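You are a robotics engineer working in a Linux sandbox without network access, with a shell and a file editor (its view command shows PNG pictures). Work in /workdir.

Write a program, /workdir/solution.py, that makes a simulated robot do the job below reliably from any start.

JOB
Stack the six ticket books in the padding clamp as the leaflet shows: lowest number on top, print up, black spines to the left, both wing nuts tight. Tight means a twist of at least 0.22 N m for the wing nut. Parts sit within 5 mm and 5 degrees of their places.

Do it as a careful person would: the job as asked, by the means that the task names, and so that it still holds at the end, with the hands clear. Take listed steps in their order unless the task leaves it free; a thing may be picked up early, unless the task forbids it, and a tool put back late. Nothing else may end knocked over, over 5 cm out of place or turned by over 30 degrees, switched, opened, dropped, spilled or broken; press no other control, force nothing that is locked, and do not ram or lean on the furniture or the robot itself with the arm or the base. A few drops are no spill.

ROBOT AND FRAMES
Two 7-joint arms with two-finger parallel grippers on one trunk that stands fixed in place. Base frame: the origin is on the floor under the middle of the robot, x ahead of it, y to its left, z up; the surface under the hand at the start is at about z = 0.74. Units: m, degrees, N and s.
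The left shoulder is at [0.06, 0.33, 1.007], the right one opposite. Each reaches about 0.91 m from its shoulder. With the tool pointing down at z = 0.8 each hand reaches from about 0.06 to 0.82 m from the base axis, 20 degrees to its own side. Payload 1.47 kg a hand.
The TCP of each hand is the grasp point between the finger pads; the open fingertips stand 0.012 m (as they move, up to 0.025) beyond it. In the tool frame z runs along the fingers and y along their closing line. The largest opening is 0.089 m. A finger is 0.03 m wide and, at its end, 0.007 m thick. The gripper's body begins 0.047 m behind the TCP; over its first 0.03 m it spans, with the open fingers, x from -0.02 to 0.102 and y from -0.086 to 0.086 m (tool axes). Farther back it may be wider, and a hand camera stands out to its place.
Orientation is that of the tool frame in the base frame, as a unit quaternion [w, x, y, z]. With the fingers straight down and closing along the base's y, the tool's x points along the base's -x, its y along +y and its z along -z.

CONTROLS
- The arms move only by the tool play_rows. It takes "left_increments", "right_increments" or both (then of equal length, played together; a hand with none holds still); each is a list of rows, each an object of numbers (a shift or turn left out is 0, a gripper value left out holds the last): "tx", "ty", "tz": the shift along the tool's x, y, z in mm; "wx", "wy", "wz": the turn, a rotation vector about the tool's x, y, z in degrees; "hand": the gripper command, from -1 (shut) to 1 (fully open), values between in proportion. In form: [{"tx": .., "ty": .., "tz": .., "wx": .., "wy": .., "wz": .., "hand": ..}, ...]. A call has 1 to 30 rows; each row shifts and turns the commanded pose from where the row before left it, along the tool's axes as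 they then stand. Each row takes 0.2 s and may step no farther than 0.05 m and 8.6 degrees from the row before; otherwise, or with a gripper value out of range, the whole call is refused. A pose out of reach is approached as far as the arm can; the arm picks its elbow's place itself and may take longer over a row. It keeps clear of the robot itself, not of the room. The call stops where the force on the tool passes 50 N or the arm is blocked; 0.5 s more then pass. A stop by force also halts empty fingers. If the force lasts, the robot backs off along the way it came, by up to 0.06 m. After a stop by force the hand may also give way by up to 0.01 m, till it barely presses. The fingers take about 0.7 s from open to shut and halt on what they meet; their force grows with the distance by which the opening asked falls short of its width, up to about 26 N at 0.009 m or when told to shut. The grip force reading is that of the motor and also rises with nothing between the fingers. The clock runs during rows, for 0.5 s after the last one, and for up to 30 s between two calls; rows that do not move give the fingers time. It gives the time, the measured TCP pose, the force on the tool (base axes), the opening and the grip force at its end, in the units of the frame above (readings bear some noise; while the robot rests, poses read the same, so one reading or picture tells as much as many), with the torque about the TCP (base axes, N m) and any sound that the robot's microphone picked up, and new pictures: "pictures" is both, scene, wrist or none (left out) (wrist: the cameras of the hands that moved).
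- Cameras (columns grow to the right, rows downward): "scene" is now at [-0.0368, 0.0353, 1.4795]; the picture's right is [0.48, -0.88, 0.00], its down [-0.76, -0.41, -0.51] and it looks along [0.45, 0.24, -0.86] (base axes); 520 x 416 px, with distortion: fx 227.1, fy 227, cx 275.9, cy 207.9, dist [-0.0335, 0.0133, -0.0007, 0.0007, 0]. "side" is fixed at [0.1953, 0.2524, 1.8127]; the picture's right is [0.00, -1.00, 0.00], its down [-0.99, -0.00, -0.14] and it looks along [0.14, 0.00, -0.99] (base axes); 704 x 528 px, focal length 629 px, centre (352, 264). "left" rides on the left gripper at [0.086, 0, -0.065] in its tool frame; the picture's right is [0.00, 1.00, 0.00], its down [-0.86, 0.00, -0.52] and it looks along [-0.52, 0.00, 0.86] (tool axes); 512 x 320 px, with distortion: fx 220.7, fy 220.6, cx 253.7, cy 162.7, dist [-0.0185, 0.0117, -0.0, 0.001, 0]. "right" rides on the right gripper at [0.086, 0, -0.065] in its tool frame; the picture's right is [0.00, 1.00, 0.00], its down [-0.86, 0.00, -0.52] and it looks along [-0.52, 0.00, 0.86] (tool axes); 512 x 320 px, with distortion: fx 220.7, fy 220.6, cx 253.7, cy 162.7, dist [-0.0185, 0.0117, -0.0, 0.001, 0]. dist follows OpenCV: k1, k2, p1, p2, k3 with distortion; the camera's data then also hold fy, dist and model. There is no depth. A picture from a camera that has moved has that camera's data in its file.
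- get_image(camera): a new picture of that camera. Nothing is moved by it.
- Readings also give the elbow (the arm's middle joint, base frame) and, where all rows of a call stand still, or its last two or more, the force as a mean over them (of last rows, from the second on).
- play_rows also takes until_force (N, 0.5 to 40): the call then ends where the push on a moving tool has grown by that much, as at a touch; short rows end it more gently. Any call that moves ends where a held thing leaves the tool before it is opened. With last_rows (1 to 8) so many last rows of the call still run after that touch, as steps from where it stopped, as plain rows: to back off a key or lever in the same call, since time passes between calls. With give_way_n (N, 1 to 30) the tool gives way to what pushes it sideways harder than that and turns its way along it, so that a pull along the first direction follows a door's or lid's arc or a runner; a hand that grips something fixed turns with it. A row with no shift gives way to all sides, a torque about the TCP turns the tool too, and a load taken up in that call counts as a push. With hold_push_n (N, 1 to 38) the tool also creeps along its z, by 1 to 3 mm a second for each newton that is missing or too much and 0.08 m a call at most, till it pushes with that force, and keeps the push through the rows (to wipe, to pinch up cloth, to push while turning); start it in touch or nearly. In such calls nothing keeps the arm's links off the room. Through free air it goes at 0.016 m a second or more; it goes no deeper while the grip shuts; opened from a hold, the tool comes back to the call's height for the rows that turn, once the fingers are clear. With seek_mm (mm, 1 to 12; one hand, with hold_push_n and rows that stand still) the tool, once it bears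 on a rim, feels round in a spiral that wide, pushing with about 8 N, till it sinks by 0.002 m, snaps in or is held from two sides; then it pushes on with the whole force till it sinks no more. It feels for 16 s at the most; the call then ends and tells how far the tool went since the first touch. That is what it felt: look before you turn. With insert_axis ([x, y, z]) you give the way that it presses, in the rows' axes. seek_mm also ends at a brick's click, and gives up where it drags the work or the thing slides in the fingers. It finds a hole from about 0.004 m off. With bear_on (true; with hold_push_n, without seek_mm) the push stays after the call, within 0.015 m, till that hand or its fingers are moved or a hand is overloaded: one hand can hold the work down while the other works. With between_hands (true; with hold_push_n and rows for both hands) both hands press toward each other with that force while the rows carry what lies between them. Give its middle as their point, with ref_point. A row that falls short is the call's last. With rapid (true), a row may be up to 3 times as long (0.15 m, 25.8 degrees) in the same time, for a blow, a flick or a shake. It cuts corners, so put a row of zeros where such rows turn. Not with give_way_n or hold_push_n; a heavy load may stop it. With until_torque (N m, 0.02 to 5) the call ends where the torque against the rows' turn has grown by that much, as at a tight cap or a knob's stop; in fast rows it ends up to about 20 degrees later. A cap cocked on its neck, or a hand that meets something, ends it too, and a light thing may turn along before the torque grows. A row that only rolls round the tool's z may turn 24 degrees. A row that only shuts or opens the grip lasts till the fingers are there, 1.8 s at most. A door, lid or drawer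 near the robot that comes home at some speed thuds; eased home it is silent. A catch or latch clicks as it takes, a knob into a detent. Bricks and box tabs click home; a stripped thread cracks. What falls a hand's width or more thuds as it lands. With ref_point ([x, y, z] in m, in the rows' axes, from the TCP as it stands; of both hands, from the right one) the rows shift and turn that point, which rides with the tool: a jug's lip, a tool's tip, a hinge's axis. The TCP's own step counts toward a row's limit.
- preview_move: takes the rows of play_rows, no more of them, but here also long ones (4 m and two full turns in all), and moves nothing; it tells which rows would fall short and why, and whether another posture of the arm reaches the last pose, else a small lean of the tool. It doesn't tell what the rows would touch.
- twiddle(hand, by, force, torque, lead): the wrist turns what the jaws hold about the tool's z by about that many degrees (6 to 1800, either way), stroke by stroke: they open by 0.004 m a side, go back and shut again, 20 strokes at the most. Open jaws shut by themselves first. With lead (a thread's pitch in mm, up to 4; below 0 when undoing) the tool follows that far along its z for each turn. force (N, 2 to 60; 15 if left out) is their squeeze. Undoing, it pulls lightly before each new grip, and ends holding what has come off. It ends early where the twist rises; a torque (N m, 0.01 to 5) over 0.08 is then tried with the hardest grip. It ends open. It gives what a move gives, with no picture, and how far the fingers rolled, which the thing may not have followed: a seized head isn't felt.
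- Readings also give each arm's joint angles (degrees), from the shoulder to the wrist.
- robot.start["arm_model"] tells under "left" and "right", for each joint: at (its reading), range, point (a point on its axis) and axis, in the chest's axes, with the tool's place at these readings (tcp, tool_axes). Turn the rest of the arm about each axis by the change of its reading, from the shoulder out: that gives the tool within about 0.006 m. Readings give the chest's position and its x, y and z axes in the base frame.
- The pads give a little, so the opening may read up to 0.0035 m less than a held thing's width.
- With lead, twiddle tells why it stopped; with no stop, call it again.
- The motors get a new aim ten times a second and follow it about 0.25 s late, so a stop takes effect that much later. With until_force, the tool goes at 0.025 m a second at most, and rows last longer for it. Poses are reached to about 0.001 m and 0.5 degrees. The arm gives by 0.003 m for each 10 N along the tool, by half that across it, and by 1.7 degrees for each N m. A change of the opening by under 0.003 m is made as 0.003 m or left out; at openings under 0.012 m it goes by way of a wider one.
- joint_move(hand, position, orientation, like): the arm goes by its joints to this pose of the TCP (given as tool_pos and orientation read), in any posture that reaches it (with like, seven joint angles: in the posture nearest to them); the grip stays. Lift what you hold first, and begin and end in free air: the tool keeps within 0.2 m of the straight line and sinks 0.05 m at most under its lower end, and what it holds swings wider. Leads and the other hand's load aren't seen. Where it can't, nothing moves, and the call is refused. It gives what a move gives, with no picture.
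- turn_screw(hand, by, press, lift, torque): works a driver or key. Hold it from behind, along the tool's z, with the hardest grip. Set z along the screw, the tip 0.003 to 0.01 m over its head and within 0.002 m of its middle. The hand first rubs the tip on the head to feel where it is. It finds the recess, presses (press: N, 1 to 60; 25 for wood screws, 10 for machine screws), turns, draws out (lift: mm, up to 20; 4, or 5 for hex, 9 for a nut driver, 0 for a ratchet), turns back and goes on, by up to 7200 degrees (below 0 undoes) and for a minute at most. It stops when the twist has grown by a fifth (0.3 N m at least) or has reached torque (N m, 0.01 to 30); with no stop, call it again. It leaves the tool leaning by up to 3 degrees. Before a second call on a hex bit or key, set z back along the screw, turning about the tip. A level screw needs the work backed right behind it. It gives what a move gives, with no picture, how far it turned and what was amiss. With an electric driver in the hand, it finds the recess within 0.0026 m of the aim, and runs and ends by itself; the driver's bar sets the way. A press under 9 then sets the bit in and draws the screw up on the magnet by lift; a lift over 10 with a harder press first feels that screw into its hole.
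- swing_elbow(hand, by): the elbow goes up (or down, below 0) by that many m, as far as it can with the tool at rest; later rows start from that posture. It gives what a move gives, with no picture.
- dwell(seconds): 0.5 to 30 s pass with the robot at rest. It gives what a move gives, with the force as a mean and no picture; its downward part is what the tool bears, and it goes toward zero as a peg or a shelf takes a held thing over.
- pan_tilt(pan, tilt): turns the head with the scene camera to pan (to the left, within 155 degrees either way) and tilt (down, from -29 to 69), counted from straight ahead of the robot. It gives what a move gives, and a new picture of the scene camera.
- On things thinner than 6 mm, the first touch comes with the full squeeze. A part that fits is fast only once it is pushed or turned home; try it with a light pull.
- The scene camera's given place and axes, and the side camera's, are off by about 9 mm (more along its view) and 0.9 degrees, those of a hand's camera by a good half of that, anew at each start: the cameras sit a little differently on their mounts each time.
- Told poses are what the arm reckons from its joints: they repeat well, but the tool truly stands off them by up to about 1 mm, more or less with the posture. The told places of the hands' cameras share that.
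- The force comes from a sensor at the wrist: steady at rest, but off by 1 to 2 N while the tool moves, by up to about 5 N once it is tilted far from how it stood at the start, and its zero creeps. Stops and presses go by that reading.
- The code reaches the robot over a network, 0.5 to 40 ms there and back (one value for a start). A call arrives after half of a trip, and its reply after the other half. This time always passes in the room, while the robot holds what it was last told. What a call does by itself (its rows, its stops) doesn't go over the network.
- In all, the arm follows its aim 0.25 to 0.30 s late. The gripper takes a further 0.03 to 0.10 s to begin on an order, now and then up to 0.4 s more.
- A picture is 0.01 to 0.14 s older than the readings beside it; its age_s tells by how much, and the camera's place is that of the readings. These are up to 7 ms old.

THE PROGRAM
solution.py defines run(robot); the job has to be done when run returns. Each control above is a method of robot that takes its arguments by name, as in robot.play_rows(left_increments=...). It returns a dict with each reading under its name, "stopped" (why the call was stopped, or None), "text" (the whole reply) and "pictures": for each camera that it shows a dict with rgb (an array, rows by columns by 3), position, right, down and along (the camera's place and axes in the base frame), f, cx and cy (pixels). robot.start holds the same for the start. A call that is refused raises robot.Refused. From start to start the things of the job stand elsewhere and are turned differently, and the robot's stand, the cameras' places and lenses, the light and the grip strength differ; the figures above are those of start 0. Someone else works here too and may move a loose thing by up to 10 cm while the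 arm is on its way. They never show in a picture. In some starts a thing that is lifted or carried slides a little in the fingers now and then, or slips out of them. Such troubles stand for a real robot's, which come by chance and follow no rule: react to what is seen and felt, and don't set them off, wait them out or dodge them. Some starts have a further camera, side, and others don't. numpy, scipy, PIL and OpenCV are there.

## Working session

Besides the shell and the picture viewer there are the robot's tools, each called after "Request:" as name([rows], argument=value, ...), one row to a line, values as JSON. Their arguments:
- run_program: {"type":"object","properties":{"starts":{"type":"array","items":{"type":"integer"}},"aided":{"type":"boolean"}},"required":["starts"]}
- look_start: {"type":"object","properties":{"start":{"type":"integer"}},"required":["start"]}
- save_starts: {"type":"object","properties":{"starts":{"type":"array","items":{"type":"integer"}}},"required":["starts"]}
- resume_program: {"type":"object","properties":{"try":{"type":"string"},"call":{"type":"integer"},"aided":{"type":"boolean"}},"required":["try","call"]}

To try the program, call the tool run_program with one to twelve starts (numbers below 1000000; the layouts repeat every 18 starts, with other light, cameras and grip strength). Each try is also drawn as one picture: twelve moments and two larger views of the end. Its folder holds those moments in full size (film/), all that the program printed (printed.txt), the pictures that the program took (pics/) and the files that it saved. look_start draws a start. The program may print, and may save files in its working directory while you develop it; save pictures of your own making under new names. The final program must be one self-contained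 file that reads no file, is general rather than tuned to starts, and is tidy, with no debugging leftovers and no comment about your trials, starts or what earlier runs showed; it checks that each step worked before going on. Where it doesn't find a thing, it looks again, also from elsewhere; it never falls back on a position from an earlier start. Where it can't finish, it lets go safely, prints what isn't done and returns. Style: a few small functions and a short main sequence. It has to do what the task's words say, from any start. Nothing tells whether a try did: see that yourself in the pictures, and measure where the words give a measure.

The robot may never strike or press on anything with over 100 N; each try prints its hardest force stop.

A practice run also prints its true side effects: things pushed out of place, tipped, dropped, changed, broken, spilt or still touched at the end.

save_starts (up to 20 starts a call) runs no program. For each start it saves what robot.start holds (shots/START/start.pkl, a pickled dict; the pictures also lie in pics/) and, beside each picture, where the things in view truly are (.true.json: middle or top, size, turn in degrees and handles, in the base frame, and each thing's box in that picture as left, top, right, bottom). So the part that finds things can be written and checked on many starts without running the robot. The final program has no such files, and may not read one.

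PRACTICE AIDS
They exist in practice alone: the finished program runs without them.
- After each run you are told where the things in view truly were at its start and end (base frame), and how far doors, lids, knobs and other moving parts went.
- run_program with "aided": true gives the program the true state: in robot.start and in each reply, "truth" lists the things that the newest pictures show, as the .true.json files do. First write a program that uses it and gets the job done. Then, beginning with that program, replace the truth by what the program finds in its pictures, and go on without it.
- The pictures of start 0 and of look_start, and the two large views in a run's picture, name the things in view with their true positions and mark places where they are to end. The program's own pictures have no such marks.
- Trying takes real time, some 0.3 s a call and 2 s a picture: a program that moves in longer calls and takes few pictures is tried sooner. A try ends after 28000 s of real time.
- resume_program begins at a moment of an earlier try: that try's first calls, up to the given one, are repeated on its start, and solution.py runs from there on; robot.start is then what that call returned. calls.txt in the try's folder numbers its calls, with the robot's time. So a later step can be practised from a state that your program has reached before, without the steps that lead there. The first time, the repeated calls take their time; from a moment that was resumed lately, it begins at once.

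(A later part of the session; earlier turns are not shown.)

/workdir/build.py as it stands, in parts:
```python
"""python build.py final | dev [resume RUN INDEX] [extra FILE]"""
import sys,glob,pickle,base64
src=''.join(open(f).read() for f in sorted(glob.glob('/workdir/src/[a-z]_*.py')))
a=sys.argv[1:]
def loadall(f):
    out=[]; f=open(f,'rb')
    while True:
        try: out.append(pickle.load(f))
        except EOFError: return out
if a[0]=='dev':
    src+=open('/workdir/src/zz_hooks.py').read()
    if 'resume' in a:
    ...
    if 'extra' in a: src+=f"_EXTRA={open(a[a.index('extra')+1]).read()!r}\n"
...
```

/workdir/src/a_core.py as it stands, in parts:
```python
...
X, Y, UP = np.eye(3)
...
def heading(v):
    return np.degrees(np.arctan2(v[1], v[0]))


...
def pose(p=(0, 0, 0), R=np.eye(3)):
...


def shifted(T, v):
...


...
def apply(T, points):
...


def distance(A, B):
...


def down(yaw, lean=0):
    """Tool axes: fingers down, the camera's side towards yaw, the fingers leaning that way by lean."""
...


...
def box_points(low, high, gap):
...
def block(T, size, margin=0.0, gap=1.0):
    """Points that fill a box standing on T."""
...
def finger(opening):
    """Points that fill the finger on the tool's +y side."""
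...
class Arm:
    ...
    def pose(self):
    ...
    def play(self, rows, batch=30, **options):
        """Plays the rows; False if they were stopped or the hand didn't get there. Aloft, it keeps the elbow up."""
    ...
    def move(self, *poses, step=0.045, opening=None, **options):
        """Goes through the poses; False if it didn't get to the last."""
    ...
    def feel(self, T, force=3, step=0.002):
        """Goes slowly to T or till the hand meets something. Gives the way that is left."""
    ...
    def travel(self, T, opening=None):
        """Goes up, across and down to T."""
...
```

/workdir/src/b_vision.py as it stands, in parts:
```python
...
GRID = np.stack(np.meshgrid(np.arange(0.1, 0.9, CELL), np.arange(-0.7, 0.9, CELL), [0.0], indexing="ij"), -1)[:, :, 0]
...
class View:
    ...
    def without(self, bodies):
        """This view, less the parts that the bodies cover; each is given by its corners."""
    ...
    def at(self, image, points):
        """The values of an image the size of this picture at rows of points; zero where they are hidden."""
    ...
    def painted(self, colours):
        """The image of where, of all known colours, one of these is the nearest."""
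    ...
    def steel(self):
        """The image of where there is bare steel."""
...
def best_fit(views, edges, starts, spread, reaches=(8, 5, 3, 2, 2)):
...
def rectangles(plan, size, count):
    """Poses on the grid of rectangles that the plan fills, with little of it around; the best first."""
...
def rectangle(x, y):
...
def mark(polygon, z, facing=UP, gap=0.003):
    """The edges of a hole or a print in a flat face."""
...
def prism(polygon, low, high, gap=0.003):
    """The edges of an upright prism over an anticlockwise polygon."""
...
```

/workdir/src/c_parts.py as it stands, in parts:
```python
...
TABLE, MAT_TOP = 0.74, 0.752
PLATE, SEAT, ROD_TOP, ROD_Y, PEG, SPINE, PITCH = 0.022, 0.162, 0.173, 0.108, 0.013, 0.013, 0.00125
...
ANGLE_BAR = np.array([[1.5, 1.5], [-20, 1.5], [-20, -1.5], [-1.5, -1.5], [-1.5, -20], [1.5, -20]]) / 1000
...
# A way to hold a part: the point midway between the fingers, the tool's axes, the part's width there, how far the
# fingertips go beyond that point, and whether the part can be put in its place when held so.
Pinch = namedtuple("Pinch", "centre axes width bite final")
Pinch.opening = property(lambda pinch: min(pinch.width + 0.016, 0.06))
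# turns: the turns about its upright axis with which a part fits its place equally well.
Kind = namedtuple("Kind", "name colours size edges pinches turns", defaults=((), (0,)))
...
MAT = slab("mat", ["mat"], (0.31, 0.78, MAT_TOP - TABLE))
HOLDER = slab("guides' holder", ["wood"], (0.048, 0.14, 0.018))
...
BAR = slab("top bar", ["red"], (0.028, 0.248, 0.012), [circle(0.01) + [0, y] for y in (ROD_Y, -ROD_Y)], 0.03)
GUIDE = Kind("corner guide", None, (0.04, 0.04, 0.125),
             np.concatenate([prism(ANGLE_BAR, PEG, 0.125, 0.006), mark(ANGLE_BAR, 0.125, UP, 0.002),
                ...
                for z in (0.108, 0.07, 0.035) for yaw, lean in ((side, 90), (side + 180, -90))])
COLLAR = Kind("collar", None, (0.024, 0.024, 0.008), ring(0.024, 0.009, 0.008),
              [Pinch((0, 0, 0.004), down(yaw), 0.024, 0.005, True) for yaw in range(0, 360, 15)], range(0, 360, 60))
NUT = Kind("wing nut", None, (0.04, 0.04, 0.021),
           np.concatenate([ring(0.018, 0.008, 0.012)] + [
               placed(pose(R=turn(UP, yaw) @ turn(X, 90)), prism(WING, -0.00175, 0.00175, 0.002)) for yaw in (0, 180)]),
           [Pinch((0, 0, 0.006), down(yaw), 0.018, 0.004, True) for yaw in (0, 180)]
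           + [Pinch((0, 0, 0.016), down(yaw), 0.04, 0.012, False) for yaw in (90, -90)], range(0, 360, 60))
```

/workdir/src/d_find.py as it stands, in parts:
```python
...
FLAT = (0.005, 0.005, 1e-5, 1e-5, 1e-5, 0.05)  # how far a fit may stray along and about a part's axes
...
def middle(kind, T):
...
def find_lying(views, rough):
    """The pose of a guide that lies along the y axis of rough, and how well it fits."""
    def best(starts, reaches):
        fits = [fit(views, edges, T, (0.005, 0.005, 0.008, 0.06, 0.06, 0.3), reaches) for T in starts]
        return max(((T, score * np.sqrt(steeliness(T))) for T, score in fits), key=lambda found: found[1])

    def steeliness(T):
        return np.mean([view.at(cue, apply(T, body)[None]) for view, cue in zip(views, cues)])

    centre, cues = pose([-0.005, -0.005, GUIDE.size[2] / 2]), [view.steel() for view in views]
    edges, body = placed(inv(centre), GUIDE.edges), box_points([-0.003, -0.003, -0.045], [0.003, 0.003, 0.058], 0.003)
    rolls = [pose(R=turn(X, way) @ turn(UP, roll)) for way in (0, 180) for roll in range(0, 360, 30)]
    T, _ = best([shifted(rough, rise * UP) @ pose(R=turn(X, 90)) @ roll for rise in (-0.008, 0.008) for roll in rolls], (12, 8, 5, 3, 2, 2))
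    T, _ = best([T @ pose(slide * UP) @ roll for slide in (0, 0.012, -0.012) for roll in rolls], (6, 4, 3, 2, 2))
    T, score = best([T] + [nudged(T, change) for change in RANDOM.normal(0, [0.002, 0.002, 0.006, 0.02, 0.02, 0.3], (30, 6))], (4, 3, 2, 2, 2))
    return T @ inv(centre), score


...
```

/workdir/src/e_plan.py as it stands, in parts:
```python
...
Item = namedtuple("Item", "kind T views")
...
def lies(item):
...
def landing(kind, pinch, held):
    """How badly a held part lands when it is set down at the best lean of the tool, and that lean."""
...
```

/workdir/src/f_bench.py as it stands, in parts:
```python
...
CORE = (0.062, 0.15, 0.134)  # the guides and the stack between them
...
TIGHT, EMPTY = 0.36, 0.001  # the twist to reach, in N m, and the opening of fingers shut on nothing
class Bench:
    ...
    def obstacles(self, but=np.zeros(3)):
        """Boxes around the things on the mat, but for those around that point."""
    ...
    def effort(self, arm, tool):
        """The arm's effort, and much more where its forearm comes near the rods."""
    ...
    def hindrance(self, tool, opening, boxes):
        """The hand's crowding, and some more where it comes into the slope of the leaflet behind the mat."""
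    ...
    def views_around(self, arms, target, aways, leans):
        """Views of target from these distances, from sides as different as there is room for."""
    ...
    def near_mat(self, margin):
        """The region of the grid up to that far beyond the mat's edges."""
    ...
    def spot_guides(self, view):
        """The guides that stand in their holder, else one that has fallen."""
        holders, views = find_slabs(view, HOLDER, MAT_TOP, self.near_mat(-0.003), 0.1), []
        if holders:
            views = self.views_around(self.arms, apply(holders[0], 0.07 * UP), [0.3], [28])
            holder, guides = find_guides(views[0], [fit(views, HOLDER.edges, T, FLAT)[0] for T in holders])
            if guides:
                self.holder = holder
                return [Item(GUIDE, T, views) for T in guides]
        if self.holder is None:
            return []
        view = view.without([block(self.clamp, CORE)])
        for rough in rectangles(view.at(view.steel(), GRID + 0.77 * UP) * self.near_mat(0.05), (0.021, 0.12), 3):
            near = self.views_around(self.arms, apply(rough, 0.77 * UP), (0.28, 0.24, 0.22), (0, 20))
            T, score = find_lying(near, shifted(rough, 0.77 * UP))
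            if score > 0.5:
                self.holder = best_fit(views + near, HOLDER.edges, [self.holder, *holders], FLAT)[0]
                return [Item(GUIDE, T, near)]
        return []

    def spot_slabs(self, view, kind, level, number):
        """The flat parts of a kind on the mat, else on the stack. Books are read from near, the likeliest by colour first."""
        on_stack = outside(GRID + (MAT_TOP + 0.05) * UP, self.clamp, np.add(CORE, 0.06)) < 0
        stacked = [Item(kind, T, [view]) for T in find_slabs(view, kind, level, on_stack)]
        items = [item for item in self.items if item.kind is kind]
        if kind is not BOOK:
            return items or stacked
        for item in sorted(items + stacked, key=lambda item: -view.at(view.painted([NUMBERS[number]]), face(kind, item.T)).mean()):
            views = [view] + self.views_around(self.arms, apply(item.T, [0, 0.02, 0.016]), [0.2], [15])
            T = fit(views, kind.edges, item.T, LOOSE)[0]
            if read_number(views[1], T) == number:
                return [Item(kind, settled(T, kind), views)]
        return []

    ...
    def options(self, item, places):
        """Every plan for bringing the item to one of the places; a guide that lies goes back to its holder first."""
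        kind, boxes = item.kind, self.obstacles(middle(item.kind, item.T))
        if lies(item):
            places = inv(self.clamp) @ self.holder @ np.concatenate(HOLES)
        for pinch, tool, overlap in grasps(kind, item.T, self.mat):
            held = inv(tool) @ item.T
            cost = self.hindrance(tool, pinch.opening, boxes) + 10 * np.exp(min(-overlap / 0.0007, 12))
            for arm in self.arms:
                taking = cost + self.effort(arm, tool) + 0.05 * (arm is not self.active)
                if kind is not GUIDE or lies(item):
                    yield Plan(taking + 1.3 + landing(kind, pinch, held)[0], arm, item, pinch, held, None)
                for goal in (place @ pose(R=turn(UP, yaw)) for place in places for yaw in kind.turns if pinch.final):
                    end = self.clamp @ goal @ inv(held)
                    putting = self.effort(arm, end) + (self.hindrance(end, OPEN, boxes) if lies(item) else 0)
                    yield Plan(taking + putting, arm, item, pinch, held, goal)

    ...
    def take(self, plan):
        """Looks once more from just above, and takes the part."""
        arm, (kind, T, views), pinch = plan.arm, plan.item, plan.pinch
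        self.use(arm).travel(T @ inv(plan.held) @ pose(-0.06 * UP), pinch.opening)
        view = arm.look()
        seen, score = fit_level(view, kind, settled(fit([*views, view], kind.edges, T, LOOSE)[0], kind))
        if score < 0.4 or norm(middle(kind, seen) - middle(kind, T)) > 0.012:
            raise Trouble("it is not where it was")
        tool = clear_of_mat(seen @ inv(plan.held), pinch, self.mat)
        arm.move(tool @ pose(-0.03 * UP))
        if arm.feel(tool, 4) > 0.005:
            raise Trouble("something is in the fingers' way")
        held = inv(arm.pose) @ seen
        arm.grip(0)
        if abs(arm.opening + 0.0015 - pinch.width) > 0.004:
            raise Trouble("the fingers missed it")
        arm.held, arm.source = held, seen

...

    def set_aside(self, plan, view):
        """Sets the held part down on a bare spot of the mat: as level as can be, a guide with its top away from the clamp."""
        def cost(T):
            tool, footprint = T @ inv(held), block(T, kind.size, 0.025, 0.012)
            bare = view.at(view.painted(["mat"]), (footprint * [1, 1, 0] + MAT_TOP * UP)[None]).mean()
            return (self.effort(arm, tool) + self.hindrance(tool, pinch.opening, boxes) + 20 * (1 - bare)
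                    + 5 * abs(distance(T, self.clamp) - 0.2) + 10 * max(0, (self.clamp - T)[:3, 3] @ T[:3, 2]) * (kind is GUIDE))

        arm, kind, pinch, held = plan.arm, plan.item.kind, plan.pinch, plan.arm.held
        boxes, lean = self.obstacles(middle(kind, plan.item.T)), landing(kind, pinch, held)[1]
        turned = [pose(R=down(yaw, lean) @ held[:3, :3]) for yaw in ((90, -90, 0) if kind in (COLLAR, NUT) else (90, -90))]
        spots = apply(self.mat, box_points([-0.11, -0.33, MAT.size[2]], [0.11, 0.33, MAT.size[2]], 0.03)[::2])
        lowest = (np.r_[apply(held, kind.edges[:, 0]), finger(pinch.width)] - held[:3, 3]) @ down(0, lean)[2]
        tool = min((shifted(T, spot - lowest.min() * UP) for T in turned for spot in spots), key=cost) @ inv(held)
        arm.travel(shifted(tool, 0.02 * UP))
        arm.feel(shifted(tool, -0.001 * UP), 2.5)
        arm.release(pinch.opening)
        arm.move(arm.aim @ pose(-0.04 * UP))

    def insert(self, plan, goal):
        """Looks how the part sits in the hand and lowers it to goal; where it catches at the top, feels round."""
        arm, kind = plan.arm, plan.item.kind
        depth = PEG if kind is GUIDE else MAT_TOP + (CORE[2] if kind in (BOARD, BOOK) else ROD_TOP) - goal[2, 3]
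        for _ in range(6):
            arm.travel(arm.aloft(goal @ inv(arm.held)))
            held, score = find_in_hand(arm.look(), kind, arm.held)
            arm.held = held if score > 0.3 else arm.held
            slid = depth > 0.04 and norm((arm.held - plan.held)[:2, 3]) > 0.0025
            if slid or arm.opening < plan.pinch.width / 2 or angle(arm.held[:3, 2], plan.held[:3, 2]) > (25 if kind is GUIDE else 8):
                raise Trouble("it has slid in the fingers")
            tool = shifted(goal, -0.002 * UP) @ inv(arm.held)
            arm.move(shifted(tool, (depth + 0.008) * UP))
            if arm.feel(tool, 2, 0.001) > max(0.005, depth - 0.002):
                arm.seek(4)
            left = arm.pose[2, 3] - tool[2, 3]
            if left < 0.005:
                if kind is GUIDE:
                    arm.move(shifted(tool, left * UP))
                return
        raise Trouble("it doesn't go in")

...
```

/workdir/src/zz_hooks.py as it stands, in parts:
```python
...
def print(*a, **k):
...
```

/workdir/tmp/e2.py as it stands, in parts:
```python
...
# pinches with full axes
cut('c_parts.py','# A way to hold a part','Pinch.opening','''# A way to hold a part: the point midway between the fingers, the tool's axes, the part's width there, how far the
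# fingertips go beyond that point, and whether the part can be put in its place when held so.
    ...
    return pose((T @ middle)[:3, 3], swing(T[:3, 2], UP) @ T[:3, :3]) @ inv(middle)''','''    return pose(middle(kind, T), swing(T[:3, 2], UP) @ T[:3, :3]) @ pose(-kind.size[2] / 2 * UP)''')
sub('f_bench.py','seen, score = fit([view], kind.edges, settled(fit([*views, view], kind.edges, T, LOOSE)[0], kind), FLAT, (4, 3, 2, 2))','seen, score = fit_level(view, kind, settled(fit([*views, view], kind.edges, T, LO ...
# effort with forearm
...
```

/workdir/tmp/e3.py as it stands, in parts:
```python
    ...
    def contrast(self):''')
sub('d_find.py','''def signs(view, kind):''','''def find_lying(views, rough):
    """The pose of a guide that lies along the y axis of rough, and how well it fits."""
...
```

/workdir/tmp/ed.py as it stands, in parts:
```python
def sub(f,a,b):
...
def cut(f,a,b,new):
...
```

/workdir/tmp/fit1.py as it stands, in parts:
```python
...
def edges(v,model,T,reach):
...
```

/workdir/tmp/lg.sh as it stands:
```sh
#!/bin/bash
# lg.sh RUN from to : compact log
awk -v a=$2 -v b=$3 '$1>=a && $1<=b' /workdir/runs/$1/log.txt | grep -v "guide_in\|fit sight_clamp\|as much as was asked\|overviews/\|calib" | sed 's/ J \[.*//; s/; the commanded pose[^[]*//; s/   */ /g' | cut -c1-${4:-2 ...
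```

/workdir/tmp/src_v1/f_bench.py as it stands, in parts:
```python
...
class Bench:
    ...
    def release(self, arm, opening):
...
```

```bash
cd /workdir && f(){ echo "== $1"; tmp/lg.sh 029_start$1 $2 $3 170 | grep -v " view \|items\|standing\|fit <listcomp" | sed 's/TRUTH.*\(corner([^)]*)\).*/TRUTH \1/' | grep -v "TRUTH [a-bd-z]"; }; f 18 75 190; f 26 100 182; f 27 90 160
```

```text
== 18
 77 133.0 TRUTH corner(388 176 823 -90 0)
 78 133.0 fit check (395.3 168.0 761.0 y-90.3 t0.0) 0.82
 93 158.6 lying (536.2 94.0 767.4 y-85.3 t89.1) roll 46 0.60
 94 158.6 plan corner guide left cost 299.65 at (536.2 94.0 767.4 y-85.3 t89.1) tool (466.5 89.3 776.7 y3.7 t178.8) w0.0304 -> ASIDE
 96 162.6 fit take (536.3 93.9 767.1 y-85.6 t89.5) 0.62
 96 162.6 fit fit_level (474.1 89.6 767.6 y0.0 t0.0) 0.60
 98 166.7 feel left 11.1 [467.3 88.6 787.5] F [0.5, -0.2, 1.3]
 98 166.7 PRINT Trouble with the corner guide: something is in the fingers' way.
 101 172.4 swing left [-0.1959, 0.349, 1.1579] -> [-0.1378, 0.477, 1.173] tool moved [ 0.1 -0.3 0.2] None
 116 196.7 lying (536.1 93.9 768.6 y-86.2 t90.3) roll 46 0.61
 118 201.8 plan corner guide right cost 52.18 at (536.1 93.9 768.6 y-86.2 t90.3) tool (466.3 88.8 776.8 y4.1 t178.6) w0.0304 -> ASIDE
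 122 209.7 fit take (536.0 93.8 767.9 y-86.0 t90.2) 0.64
 122 209.7 fit fit_level (473.6 89.1 767.7 y0.1 t0.0) 0.63
 124 213.7 feel left 11.3 [466.9 87.8 788. ] F [0.3, -0.6, 0.7]
 124 213.7 PRINT Trouble with the corner guide: something is in the fingers' way.
 128 223.9 swing left [-0.2061, 0.373, 1.1341] -> [-0.1194, 0.1772, 1.1891] tool moved [0.4 0. 0. ] None
 135 232.5 plan corner guide left cost 0.04 at (541.9 96.5 757.0 y-25.8 t0.9) tool (528.0 91.1 880.0 y64.2 t179.1) w0.0215 -> (28.0 72.5 9.0 y0.0 t0.0)
 141 243.1 fit take (541.7 97.3 759.8 y-24.4 t1.0) 0.28
 141 243.1 fit fit_level (540.3 97.1 822.3 y2.6 t0.0) 0.20
 141 243.1 PRINT Trouble with the corner guide: it is not where it was.
 158 272.2 lying (398.6 84.4 768.5 y93.9 t90.0) roll 43 0.48
 168 290.4 lying (508.0 535.9 749.9 y179.5 t91.5) roll -98 0.52
 170 290.4 plan corner guide left cost 150.13 at (508.0 535.9 749.9 y179.5 t91.5) tool (503.3 427.2 779.0 y-90.3 t172.3) w0.003 -> (163.2 -212.1 5.0 y-96.1 t0.0)
 173 297.1 fit take (508.1 536.0 749.8 y179.3 t90.7) 0.43
 173 297.1 fit fit_level (507.3 474.0 749.1 y-0.8 t0.0) 0.28
 173 297.1 PRINT Trouble with the corner guide: it is not where it was.
 189 323.7 lying (536.0 94.1 767.3 y-86.6 t90.5) roll 45 0.62
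 189 323.7 PRINT Trouble with the corner guide: the hand can't get at it.
== 26
 103 182.7 feel left 13.2 [466.8 104.9 788.7] F [0.5, 0.0, -0.2]
 108 190.4 TRUTH corner(474 77 762 1 90)
 121 211.3 lying (476.9 138.9 773.2 y0.7 t90.5) roll 67 0.62
 123 211.3 plan corner guide left cost 88.83 at (476.9 138.9 773.2 y0.7 t90.5) tool (463.0 30.6 785.3 y-89.1 t156.9) w0.0215 -> (163.4 -270.1 5.0 y90.2 t0.0)
 126 217.9 fit take (477.2 138.9 772.1 y0.7 t90.6) 0.58
 126 217.9 fit fit_level (478.2 76.7 771.5 y0.1 t0.0) 0.57
 128 221.9 feel left 9.5 [462.2 30.7 794.7] F [0.8, -0.2, -0.5]
 128 221.9 PRINT Trouble with the corner guide: something is in the fingers' way.
 132 229.9 swing left [-0.198, 0.3299, 1.1551] -> [-0.1709, 0.4199, 1.171] tool moved [ 0.1 0.2 -0.1] None
 133 231.0 TRUTH corner(473 77 762 1 90)
 146 251.9 lying (477.2 138.9 772.2 y0.6 t89.8) roll 67 0.63
 148 258.0 plan corner guide right cost 106.01 at (477.2 138.9 772.2 y0.6 t89.8) tool (462.2 68.8 785.6 y90.5 t157.0) w0.0215 -> ASIDE
 151 265.1 fit take (477.2 139.1 771.8 y0.7 t90.2) 0.54
 151 265.1 fit fit_level (478.0 77.3 771.7 y0.0 t0.0) 0.52
 153 269.1 feel left 9.9 [460.1 69.1 795. ] F [-0.4, -0.1, 0.2]
 153 269.1 PRINT Trouble with the corner guide: something is in the fingers' way.
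 171 302.6 lying (477.1 139.2 770.7 y0.8 t89.7) roll 70 0.53
 173 302.6 plan corner guide left cost 0.16 at (477.1 139.2 770.7 y0.8 t89.7) tool (463.5 31.1 785.0 y-89.3 t159.6) w0.0215 -> (163.1 -200.7 5.0 y89.8 t0.0)
 177 310.3 fit take (477.3 139.5 771.1 y0.5 t90.4) 0.52
 177 310.3 fit fit_level (477.9 77.5 770.6 y0.1 t0.0) 0.54
 179 314.2 feel left 10.0 [461.6 31.4 794.4] F [1.0, 0.6, 0.4]
 179 314.2 PRINT Trouble with the corner guide: something is in the fingers' way.
== 27
 97 179.6 lying (660.3 72.0 764.8 y-175.0 t91.6) roll -13 0.02
 109 203.4 lying (563.5 15.4 776.5 y-112.7 t92.4) roll 24 0.64
 110 203.4 plan corner guide left cost 9.78 at (563.5 15.4 776.5 y-112.7 t92.4) tool (530.8 29.5 784.9 y-17.3 t158.8) w0.0304 -> ASIDE
 114 211.8 fit take (563.4 15.4 776.9 y-113.1 t92.6) 0.72
 114 211.8 fit fit_level (503.6 33.9 774.1 y-0.0 t0.0) 0.72
 116 216.7 feel left -0.1 [530.8 29.2 785.2] F [0.3, 0.3, -0.5]
 117 217.9 grip 0.0036 F [-1.0, 3.1, 16.8]
 117 217.9 PRINT Trouble with the corner guide: the fingers missed it.
 120 224.3 TRUTH corner(504 25 764 -115 93)
 134 248.0 lying (661.1 84.5 775.4 y-1.8 t89.7) roll 77 0.00
 146 271.3 lying (564.8 10.6 777.5 y-114.7 t92.9) roll 21 0.72
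 147 271.3 plan corner guide left cost 20.50 at (564.8 10.6 777.5 y-114.7 t92.9) tool (532.3 25.4 786.0 y-17.2 t156.2) w0.0304 -> ASIDE
 151 279.5 fit take (564.9 10.4 777.4 y-114.1 t92.7) 0.75
 151 279.5 fit fit_level (505.5 28.7 774.4 y-0.1 t0.0) 0.72
 153 284.4 feel left 0.5 [533.3 24.8 786.5] F [0.3, 0.5, -0.6]
 154 285.4 grip 0.0029 F [-2.5, 3.7, 16.8]
 154 285.4 PRINT Trouble with the corner guide: the fingers missed it.
 158 293.0 TRUTH corner(504 18 764 -114 93)
```

```bash
cd /workdir && f(){ echo "== $1"; tmp/lg.sh 029_start$1 $2 $3 150 | grep "plan\|grip\|feel\|PRINT\|seek\|in hand\|lying.*0.[5-9]\|TRUTH.*corner" | sed 's/TRUTH.*\(corner([^)]*)\).*/TRUTH \1/; s/corner guide //; s/Trouble with the//; s/ at (.*) tool/ tool/' ; }; f 23 80 240; f 20 80 260; f 30 180 380; grep -h "left the\|slip\|thud" runs/02[35]_start*/log.txt | cut -c1-120
```

```text
== 23
 80 151.0 TRUTH corner(438 175 823 -90 0)
 95 175.0 lying (590.9 109.7 759.3 y90.3 t92.1) roll -89 0.77
 96 175.0 plan left cost 1.34 tool (519.8 108.7 788.4 y0.2 t177.6) w0.003 -> ASIDE
 101 186.0 feel left -0.2 [519.9 109.5 787.4] F [-0.1, -0.1, 0.0]
 102 186.9 grip 0.0028 F [0.0, -0.1, 0.2]
 106 195.2 feel left 14.9 [518.1 379.9 801.9] F [-0.1, 0.0, 0.5]
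 111 203.0 TRUTH corner(510 372 772 0 83)
 125 226.8 lying (518.1 311.1 758.8 y-114.7 t82.3) roll 4 0.68
 126 226.8 plan left cost 1.47 tool (507.8 378.2 785.6 y90.0 t171.6) w0.0215 -> ASIDE
 131 238.6 feel left 0.1 [506.9 377. 785.2] F [0.0, -0.1, 0.1]
 132 239.6 grip 0.0217 F [0.1, 0.0, 0.1]
 137 252.7 feel left -0.2 [527. 125.9 789.2] F [0.0, 0.2, -0.2]
 143 262.2 TRUTH corner(524 132 770 179 98)
 169 306.8 lying (518.3 194.9 770.9 y178.5 t98.0) roll -90 0.71
 171 306.8 plan left cost 0.32 tool (515.4 83.6 787.3 y-91.5 t172.0) w0.003 -> (163.5 -269.7 5.0 y-90
 176 316.8 feel left 0.5 [516.3 83.5 788.2] F [0.1, 0.3, 0.1]
 177 318.0 grip 0.0028 F [0.1, 0.4, 0.2]
 180 325.6 TRUTH corner(573 -23 1007 -90 0)
 181 325.6 in hand [-4.2 -0.5 11.5] [ 0.2 3. -0.1] 0.82
 183 330.5 feel left 10.2 [542. -30.8 879.7] F [0.3, -0.1, 0.0]
 184 332.6 TRUTH corner(565 -24 1013 -90 3)
 185 332.6 in hand [0.2 0. 0.3] [ 0.1 0.2 -0.1] 0.84
 187 337.5 feel left 10.3 [542.8 -31.5 879.7] F [0.6, 0.1, 0.1]
 188 339.7 TRUTH corner(566 -24 1013 -91 3)
 189 339.7 in hand [ 0.1 -0. -0.6] [ 0. -0.2 -0. ] 0.84
 191 344.6 feel left 10.4 [543.1 -30.6 879.6] F [0.5, 0.0, 0.4]
 192 346.8 TRUTH corner(566 -23 1013 -90 3)
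 193 346.8 in hand [0.2 0. 0. ] [ 0. 0.1 -0. ] 0.85
 195 351.5 feel left 10.8 [544.1 -31.2 879.9] F [0.3, -0.2, 0.4]
 197 353.7 in hand [ 0.1 -0. -0.6] [ 0. -0.2 -0. ] 0.85
 199 358.5 feel left 10.7 [543.9 -31.5 879.5] F [0.3, 0.1, 0.4]
 201 360.6 in hand [-3.3 -0.1 11.3] [-0. 2.8 0.1] 0.84
 203 366.3 feel left 6.3 [538.3 -31. 881.1] F [0.3, -0.2, 0.4]
 203 366.3 PRINT  corner guide: it doesn't go in.
 206 377.6 feel left 4.5 [515.2 70.4 801.2] F [0.4, 0.0, 0.4]
 210 385.7 TRUTH corner(523 123 775 179 92)
 223 406.7 lying (516.7 185.3 769.7 y179.0 t91.7) roll -90 0.72
 225 406.7 plan left cost 0.11 tool (514.9 76.4 798.2 y-91.0 t178.3) w0.003 -> (163.6 -269.7 5.0 y-89
 229 415.9 feel left -0.5 [515.3 76.5 797.9] F [0.0, 0.2, 0.5]
 230 416.8 grip 0.0028 F [0.1, 0.3, 0.5]
 233 424.5 TRUTH corner(573 -24 1007 -90 0)
 234 424.5 in hand [-0.3 0.3 6. ] [-0. 3. -0.1] 0.82
 236 428.6 feel left 14.3 [549.8 -31.2 879.6] F [0.5, 0.1, 0.3]
 237 435.3 seek [0.5526, -0.0306, 0.8663] ["left joints allow a turn about the tool's z of: [340.0, -60.0]", 'the left tool went since the first touch
== 20
 94 168.3 lying (515.9 -55.4 783.3 y-126.1 t91.7) roll 55 0.90
 95 168.3 plan left cost 130.29 tool (486.2 -36.3 790.0 y-34.9 t170.1) w0.0304 -> ASIDE
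 100 178.9 feel left 2.6 [486.2 -36.4 792.7] F [0.4, -0.2, 0.7]
 101 180.1 grip 0.0 F [-1.7, -1.1, 19.5]
 101 180.1 PRINT  corner guide: the fingers missed it.
 104 186.1 TRUTH corner(470 -19 770 -126 94)
 116 206.1 lying (520.4 -53.5 785.6 y-126.5 t94.3) roll 52 0.90
 117 206.1 plan left cost 55.66 tool (490.2 -34.9 790.6 y-33.2 t171.6) w0.0304 -> ASIDE
 122 217.0 feel left 0.9 [490.4 -35.2 791.7] F [0.3, -0.2, 0.7]
 123 218.1 grip 0.026 F [-0.7, -0.9, 9.0]
 127 226.7 feel left 15.2 [300.8 333.7 790.1] F [0.7, -0.8, 0.2]
 132 234.6 TRUTH corner(302 362 757 -180 90)
 146 259.7 lying (614.1 156.2 762.6 y-170.5 t93.3) roll 102 0.53
 148 259.7 plan left cost 0.86 tool (602.8 264.7 776.1 y98.8 t167.8) w0.0215 -> (163.2 -199.6 5.0 y9
 155 272.8 feel left 29.0 [599.2 263.4 808.3] F [0.1, -0.4, 0.2]
 155 272.8 PRINT  corner guide: something is in the fingers' way.
 176 307.1 lying (301.7 298.6 766.5 y-179.2 t89.4) roll 46 0.82
 177 307.1 plan left cost 2.89 tool (301.3 368.5 776.6 y-89.8 t179.1) w0.0304 -> ASIDE
 181 316.0 feel left -0.3 [301.9 369.3 776.4] F [0.4, -1.1, 0.4]
 182 317.4 grip 0.0156 F [-2.8, -0.9, 20.8]
 182 317.4 PRINT  corner guide: the fingers missed it.
 187 326.0 TRUTH corner(309 362 757 180 90)
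 212 369.0 lying (308.0 299.3 766.5 y-179.8 t89.3) roll 46 0.78
 213 369.0 plan left cost 7.39 tool (308.5 369.1 776.5 y-90.4 t179.1) w0.0304 -> ASIDE
 217 377.5 feel left 6.5 [308.9 369.6 783.2] F [0.4, -0.9, 0.5]
 217 377.5 PRINT  corner guide: something is in the fingers' way.
 249 435.2 lying (308.3 299.1 766.3 y-179.5 t89.0) roll 46 0.75
 251 435.2 plan left cost 0.76 tool (308.9 406.9 776.8 y89.6 t178.6) w0.0304 -> (162.2 -201.3 5.0 y1
 258 448.4 feel left 15.6 [308.6 407.8 792.1] F [0.3, -1.0, 0.8]
 258 448.4 PRINT  corner guide: something is in the fingers' way.
== 30
 201 348.4 lying (508.0 586.0 749.4 y179.7 t91.0) roll -97 0.55
 203 348.4 plan left cost 148.55 tool (503.6 477.4 779.0 y-90.2 t172.6) w0.003 -> (161.8 -271.1 5.0 y
 206 355.0 PRINT  corner guide: it is not where it was.
 224 384.8 lying (513.2 107.5 778.8 y76.4 t91.8) roll -77 0.64
 226 390.4 plan right cost 1.40 tool (442.6 117.5 807.4 y166.0 t166.5) w0.003 -> ASIDE
 232 404.4 feel left -0.0 [442.1 117.6 807.2] F [0.5, -0.8, 0.0]
 233 405.4 grip 0.0 F [0.5, -0.6, 0.0]
 239 419.7 feel left 11.6 [467.4 92.2 799. ] F [0.3, 0.1, 0.6]
 244 431.1 TRUTH corner(455 116 765 -118 92)
 257 452.1 lying (517.5 108.6 776.0 y-130.7 t92.1) roll 4 0.68
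 258 452.1 plan left cost 1.42 tool (446.4 114.6 790.8 y-13.3 t175.4) w0.0215 -> ASIDE
 263 461.9 feel left -0.6 [446.2 114. 790.6] F [0.3, -0.4, 0.1]
 264 462.8 grip 0.0216 F [0.2, -0.3, 0.0]
 268 472.8 feel left 1.5 [449.4 4.9 790.1] F [0.2, 0.1, 0.2]
 273 480.8 TRUTH corner(450 13 762 0 90)
 286 504.2 lying (446.2 75.3 771.3 y-0.9 t90.2) roll 17 0.80
 287 504.2 plan left cost 1.33 tool (460.3 40.2 785.8 y89.8 t162.5) w0.0215 -> ASIDE
 293 517.1 feel left 0.2 [456.1 39.5 788.9] F [-0.1, 0.5, 0.4]
 294 518.1 grip 0.0228 F [-0.1, 0.4, 0.3]
 297 525.5 feel left 0.1 [475.9 154.4 789.5] F [0.4, 0.4, 0.6]
 302 533.3 TRUTH corner(475 127 757 0 90)
 316 555.9 lying (475.1 189.8 767.9 y0.3 t90.3) roll 46 0.76
 317 555.9 plan left cost 2.02 tool (475.5 154.8 776.4 y-89.4 t179.4) w0.0304 -> ASIDE
 322 567.0 feel left -0.0 [475.7 154.2 776.4] F [0.0, 0.3, -0.1]
 323 568.2 grip 0.0271 F [0.0, 1.2, 8.6]
 326 573.7 feel left 14.2 [438.6 97.6 789.4] F [0.1, 0.2, 0.1]
 331 581.5 TRUTH corner(436 71 757 1 90)
 345 604.5 lying (434.4 133.5 767.9 y1.7 t89.9) roll 44 0.61
 347 604.5 plan left cost 2.35 tool (437.3 25.6 776.5 y-88.4 t179.3) w0.0304 -> (162.7 -201.1 5.0 y179.
 352 615.5 feel left -0.1 [436.7 25.3 776.3] F [0.4, 0.3, 0.4]
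 353 617.0 grip 0.0092 F [-3.3, 1.9, 19.9]
 353 617.0 PRINT  corner guide: the fingers missed it.
 357 625.5 TRUTH corner(438 70 757 2 90)
 370 646.3 lying (435.8 131.9 767.7 y1.9 t90.4) roll 45 0.63
 372 646.3 plan left cost 1.71 tool (440.0 23.9 776.4 y-87.8 t179.6) w0.0304 -> (162.4 -201.1 5.0 y179.
 377 657.4 feel left -0.1 [440.2 23.7 776.5] F [0.1, 0.2, 0.3]
 378 658.6 grip 0.0053 F [-2.6, 2.0, 22.0]
 378 658.6 PRINT  corner guide: the fingers missed it.
 149  302.8      STOP left stopped in row 5 (left hand): the held thing left the tool; the commanded pose is now the mea
 149  302.8 PRINT Trying again: the left arm was stopped: stopped in row 5 (left hand): the held thing left the tool; th
 343  709.1      STOP left stopped in row 30 (left hand): the held thing left the tool; the commanded pose is now the me
 343  709.1 PRINT Trying again: the left arm was stopped: stopped in row 30 (left hand): the held thing left the tool; t
 361  753.0      STOP left stopped in row 1 (left hand): the held thing left the tool; the commanded pose is now the mea
 136  283.8      STOP left stopped in row 8 (left hand): the held thing left the tool; the commanded pose is now the mea
 136  283.8 PRINT Trying again: the left arm was stopped: stopped in row 8 (left hand): the held thing left the tool; th
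  41   92.2      STOP left stopped in row 7 (left hand): the held thing left the tool; the commanded pose is now the mea
  41   92.2 PRINT Trying again: the left arm was stopped: stopped in row 7 (left hand): the held thing left the tool; th
 402  858.0      STOP right stopped in row 28 (right hand): the held thing left the tool; the commanded pose is now the 
 402  858.0 PRINT Trying again: the right arm was stopped: stopped in row 28 (right hand): the held thing left the tool;
  60  125.4      STOP left stopped in row 5 (left hand): the held thing left the tool; the commanded pose is now the mea
  60  125.4 PRINT Trouble with the corner guide: the left arm was stopped: stopped in row 5 (left hand): the held thing 
 373  768.0      STOP left stopped in row 3 (left hand): the held thing left the tool; the commanded pose is now the mea
 373  768.0 PRINT Trouble with the wing nut: the left arm was stopped: stopped in row 3 (left hand): the held thing left
 496  986.0      STOP left stopped in row 2 (left hand): the held thing left the tool; the commanded pose is now the mea
 558 1038.6      STOP left stopped in row 2 (left hand): the held thing left the tool; the commanded pose is now the mea
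 187  376.3      STOP left stopped in row 4 (left hand): the held thing left the tool; the commanded pose is now the mea
 187  376.3 PRINT Trouble with the ticket book: the left arm was stopped: stopped in row 4 (left hand): the held thing l
 254  523.4      STOP left stopped in row 3 (left hand): the held thing left the tool; the commanded pose is now the mea
 254  523.4      seek [0.3665, 0.2287, 0.9197] ["left joints allow a turn about the tool's z of: [340.0, -120.0]", 'the 
 500 1002.2      STOP left stopped in row 2 (left hand): the held thing left the tool; the commanded pose is now the mea
 843 1816.2      STOP left stopped in row 2 (left hand): the held thing left the tool; the commanded pose is now the mea
 156  322.4      STOP left stopped in row 6 (left hand): the held thing left the tool; the commanded pose is now the mea
 156  322.4 PRINT Trouble with the ticket book: the left arm was stopped: stopped in row 6 (left hand): the held thing l
 479  952.9      STOP left stopped in row 2 (left hand): the held thing left the tool; the commanded pose is now the mea
 527 1008.1      STOP left stopped in row 2 (left hand): the held thing left the tool; the commanded pose is now the mea
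```

```bash
cd /workdir && cat > tmp/e1.py <<'EOF'
from ed import *
cut('c_parts.py','GUIDE = Kind(','COLLAR = Kind(','''# A guide that lies is pinched by one leg, across one leg, across both, or by its peg: place, side, width and bite.
LYING = [((-0.014, 0, z), 0, 0.003, 0.005) for z in (0.108, 0.07)] + [((0, -0.014, z), 90, 0.003, 0.005) for z in (0.108, 0.07)]
LYING += [((0, -0.00925, 0.108), 180, 0.0215, 0.006), ((-0.00925, 0, 0.108), 270, 0.0215, 0.006)]
LYING += [((-0.011, -0.011, 0.108), 225, 0.0304, 0.004)]
LYING += [((0, 0, -0.004), side, 0.0127 - 0.00008 * abs(side - 225), 0.004) for side in range(180, 271, 15)]
GUIDE = Kind("corner guide", None, (0.04, 0.04, 0.125),
             np.concatenate([prism(ANGLE_BAR, PEG, 0.125, 0.006), mark(ANGLE_BAR, 0.125, UP, 0.002),
                             prism(rectangle(0.009, 0.009), 0, PEG)]),
             [Pinch((-0.00925, -0.00925, 0.111), down(yaw), 0.0215, 0.012, True) for yaw in (0, 90)]
             + [Pinch(centre, down(side + 90 - lean, lean), width, bite, centre[2] > 0.1 and lean > 0, 0.01)
                for centre, side, width, bite in LYING for lean in (90, -90)])
''')
sub('c_parts.py','''# fingertips go beyond that point, and whether the part can be put in its place when held so.
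Pinch = namedtuple("Pinch", "centre axes width bite final")
Pinch.opening = property(lambda pinch: min(pinch.width + 0.016, 0.06))''','''# fingertips go beyond that point, whether the part can be put in its place when held so, and the open fingers' play.
Pinch = namedtuple("Pinch", "centre axes width bite final play", defaults=(0.016,))
Pinch.opening = property(lambda pinch: min(pinch.width + pinch.play, 0.06))''')
sub('d_find.py','for rise in (-0.008, 0.008)','for rise in (-0.006, 0.012)')
cut('f_bench.py','''        view = view.without([block(self.clamp, CORE)])
        for rough in''','''    def spot_slabs(''','''        view, found = view.without([block(self.clamp, CORE)]), [(None, 0, [])]
        for rough in rectangles(view.at(view.steel(), GRID + 0.77 * UP) * self.near_mat(0.05), (0.021, 0.12), 3):
            near = self.views_around(self.arms, apply(rough, 0.77 * UP), (0.28, 0.24, 0.22), (0, 20))
            found.append((*find_lying(near, shifted(rough, 0.77 * UP)), near))
            if found[-1][1] > 0.6:
                break
        T, score, near = max(found, key=lambda one: one[1])
        if score < 0.5:
            return []
        self.holder = best_fit(views + near, HOLDER.edges, [self.holder, *holders], FLAT)[0]
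        return [Item(GUIDE, T, near)]

''')
sub('f_bench.py','''+ 10 * np.exp(min(-overlap / 0.0007, 12))
''','''+ 10 * np.exp(min(-overlap / 0.0007, 12))
            cost += 2 * abs(tool[2, 1]) * lies(item)
''')
sub('f_bench.py',"if abs(arm.opening + 0.0015 - pinch.width) > 0.004:","if arm.opening < EMPTY or abs(arm.opening + 0.0015 - pinch.width) > 0.004:")
cut('f_bench.py','''    def set_aside(self, plan, view):''','''    def insert(''','''    def bare_spot(self, plan, view):
        """A pose for the held part, as level as can be, on a bare spot of the mat."""
        def cost(T):
            tool, footprint = T @ inv(held), block(T, kind.size, 0.025, 0.012)
            bare = view.at(view.painted(["mat"]), (footprint * [1, 1, 0] + MAT_TOP * UP)[None]).mean()
            return (self.effort(arm, tool) + self.hindrance(tool, pinch.opening, boxes) + 20 * (1 - bare)
                    + 5 * abs(distance(T, self.clamp) - 0.2))

        arm, kind, pinch, held = plan.arm, plan.item.kind, plan.pinch, plan.arm.held
        boxes, lean = self.obstacles(middle(kind, plan.item.T)), landing(kind, pinch, held)[1]
        turned = [pose(R=down(yaw, lean) @ held[:3, :3]) for yaw in ((90, -90, 0) if kind in (COLLAR, NUT) else (90, -90))]
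        spots = apply(self.mat, box_points([-0.11, -0.33, MAT.size[2]], [0.11, 0.33, MAT.size[2]], 0.03)[::2])
        lowest = (np.r_[apply(held, kind.edges[:, 0]), finger(pinch.width)] - held[:3, 3]) @ down(0, lean)[2]
        return min((shifted(T, spot - lowest.min() * UP) for T in turned for spot in spots), key=cost)

    def on_holder(self, arm):
        """A pose for the held guide along its holder, with its top end standing out where the fingers get round it."""
        def laid(yaw):
            T = pose(R=down(heading(self.holder[:3, 0]) + yaw) @ arm.held[:3, :3])
            foot = np.r_[apply(T, [-0.0055, -0.0055, PEG])[:2], apply(T, GUIDE.edges[:, 0])[:, 2].min()]
            return shifted(T, apply(self.holder, HOLDER.size[2] * UP) - foot)

        return min(map(laid, (90, -90)), key=lambda T: self.effort(arm, T @ inv(arm.held)) + T[1, 2])

    def set_aside(self, plan, view):
        """Sets the held part down where it can be gripped anew."""
        arm = plan.arm
        tool = (self.on_holder(arm) if plan.item.kind is GUIDE else self.bare_spot(plan, view)) @ inv(arm.held)
        arm.travel(shifted(tool, 0.02 * UP))
        arm.feel(shifted(tool, -0.001 * UP), 2.5)
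        arm.release(plan.pinch.opening)
        arm.move(arm.aim @ pose(-0.04 * UP))

''')
sub('f_bench.py',"> max(0.005, depth - 0.002):","> (0.005 if kind is GUIDE else max(0.005, depth - 0.002)):")
EOF
cd tmp && python e1.py && cd .. && cat > tmp/t40.py <<'EOF'
from dev import *
for p in GUIDE.pinches[2:8]: print(p.centre, p.axes[:,2].round(2), p.axes[:,0].round(2), p.final)
EOF
python tmp/t40.py; python tmp/t39.py
```

```text
(-0.014, 0, 0.108) [ 1.  0. -0.] [0. 0. 1.] True
(-0.014, 0, 0.108) [ 1. -0. -0.] [-0.  0. -1.] False
(-0.014, 0, 0.07) [ 1.  0. -0.] [0. 0. 1.] False
(-0.014, 0, 0.07) [ 1. -0. -0.] [-0.  0. -1.] False
(0, -0.014, 0.108) [ 0.  1. -0.] [0. 0. 1.] True
(0, -0.014, 0.108) [ 0.  1. -0.] [-0. -0. -1.] False
18/0 0.75 roll 44 dir 170 (500.5 27.0 777.9 y-97.4 t87.2) holder (530.0 5.7 752.0 y-0.2 t0.0) [ 0.32 -0.74]
     1.81 left w0.0127 z-0.004 ASIDE
     27.28 right w0.0304 z0.108 yaw 45
19/0 0.78 roll 61 dir 169 (567.3 -115.9 780.7 y-100.1 t87.6) holder (581.0 -94.6 752.0 y-0.1 t0.0) [ 0.22 -0.48]
     1.51 right w0.0115 z-0.004 ASIDE
     557.67 right w0.0304 z0.108 yaw 45
20/0 0.54 roll 87 dir -5 (369.2 7.3 754.4 y84.9 t88.8) holder (529.5 -95.2 752.0 y-0.1 t0.0) [ 0.4  -0.81]
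     344.74 left w0.0215 z0.108 yaw -0
     346.03 left w0.0215 z0.108 ASIDE
23/0 0.67 roll -91 dir -132 (577.9 22.5 776.5 y138.1 t95.0) holder (580.3 4.9 752.0 y-0.1 t0.0) [ 0.08 -0.02]
     0.13 left w0.003 z0.108 yaw -0
     1.38 left w0.003 z0.07 ASIDE
26/1 0.79 roll 48 dir 144 (519.6 40.9 787.0 y-130.5 t95.6) holder (530.0 4.9 752.0 y-0.2 t0.0) [ 0.26 -0.76]
     1.46 left w0.0127 z-0.004 ASIDE
     162755.04 right w0.0304 z0.108 yaw 45
27/0 0.77 roll 45 dir -174 (552.0 6.3 778.0 y-80.7 t87.0) holder (580.1 -44.8 752.0 y0.4 t0.0) [0.46 0.39]
     1.80 left w0.0127 z-0.004 ASIDE
     23.31 left w0.0304 z0.108 yaw 45
30/0 0.64 roll 45 dir 171 (516.6 117.4 777.6 y-103.9 t95.1) holder (530.6 55.3 752.0 y-0.1 t0.0) [ 0.25 -0.05]
     1.82 left w0.0127 z-0.004 ASIDE
     162809.96 right w0.0304 z0.108 yaw 45
31/0 0.63 roll 86 dir 171 (556.1 27.3 775.1 y-99.5 t91.7) holder (574.4 55.2 752.0 y5.1 t0.0) [4.81 0.14]
     0.23 right w0.0215 z0.108 yaw -0
     1.44 left w0.0215 z0.108 ASIDE
31/1 0.74 roll 18 dir 176 (561.5 112.2 778.2 y-101.3 t92.3) holder (578.7 55.1 752.0 y-0.0 t0.0) [ 0.53 -0.64]
     0.73 right w0.0215 z0.108 yaw -0
     1.80 left w0.0103 z-0.004 ASIDE
10 0.44 roll 45 dir 127 (595.8 -61.1 775.4 y-145.3 t92.7) holder (633.0 -43.8 752.0 y0.5 t0.0) [-2.96 -1.24]
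     2.09 right w0.0115 z-0.004 ASIDE
     162755.95 right w0.0304 z0.108 yaw 46
```

```bash
cd /workdir && sed -i 's/for rise in (-0.006, 0.012)/for rise in (-0.008, 0.004, 0.016)/' src/d_find.py && python tmp/t38.py | cut -c1-110 && python build.py dev extra tmp/ex_drop2.py
```

```text
18/0 0/4 0/4 0/4 0/2 0/4 0/4 [ 0.4  -0.03 -0.97] roll 45 tilt 87 score 0.75 1.6s
19/0 0/4 0/4 0/4 0/3 1/3 0/4 [ 1.27 -0.53 -0.19] roll 61 tilt 88 score 0.77 1.6s
20/0 0/4 2/4 0/2 0/3 0/4 0/4 [-0.58 -0.05 -0.46] roll -180 tilt 92 score 0.74 1.6s
23/0 1/4 -/4 0/4 0/2 -/3 1/4 [ 0.7  -0.55  0.9 ] roll -91 tilt 95 score 0.68 1.6s
26/1 0/4 0/4 0/4 0/3 -/0 0/4 [ 0.18 -0.92 -0.03] roll 48 tilt 96 score 0.79 1.6s
27/0 0/4 0/4 0/4 -/0 0/3 0/4 [ 0.36 -0.48  0.36] roll 45 tilt 87 score 0.77 1.5s
30/0 0/4 0/4 0/4 0/3 0/4 0/4 [ 1.05 -0.1  -0.84] roll 45 tilt 95 score 0.64 1.6s
31/0 0/4 -/3 0/4 -/0 1/3 0/4 [-0.98  1.15  0.06] roll 90 tilt 92 score 0.64 1.6s
31/1 0/4 2/4 0/4 0/3 0/4 0/4 [-0.82  0.6   0.87] roll 18 tilt 92 score 0.74 1.7s
10 0/4 0/4 0/4 -/0 -/0 0/4 [ 0.14 -0.68  3.08] roll 45 tilt 92 score 0.44 1.7s
3 0/4 0/4 0/4 -/4
1243 lines
```

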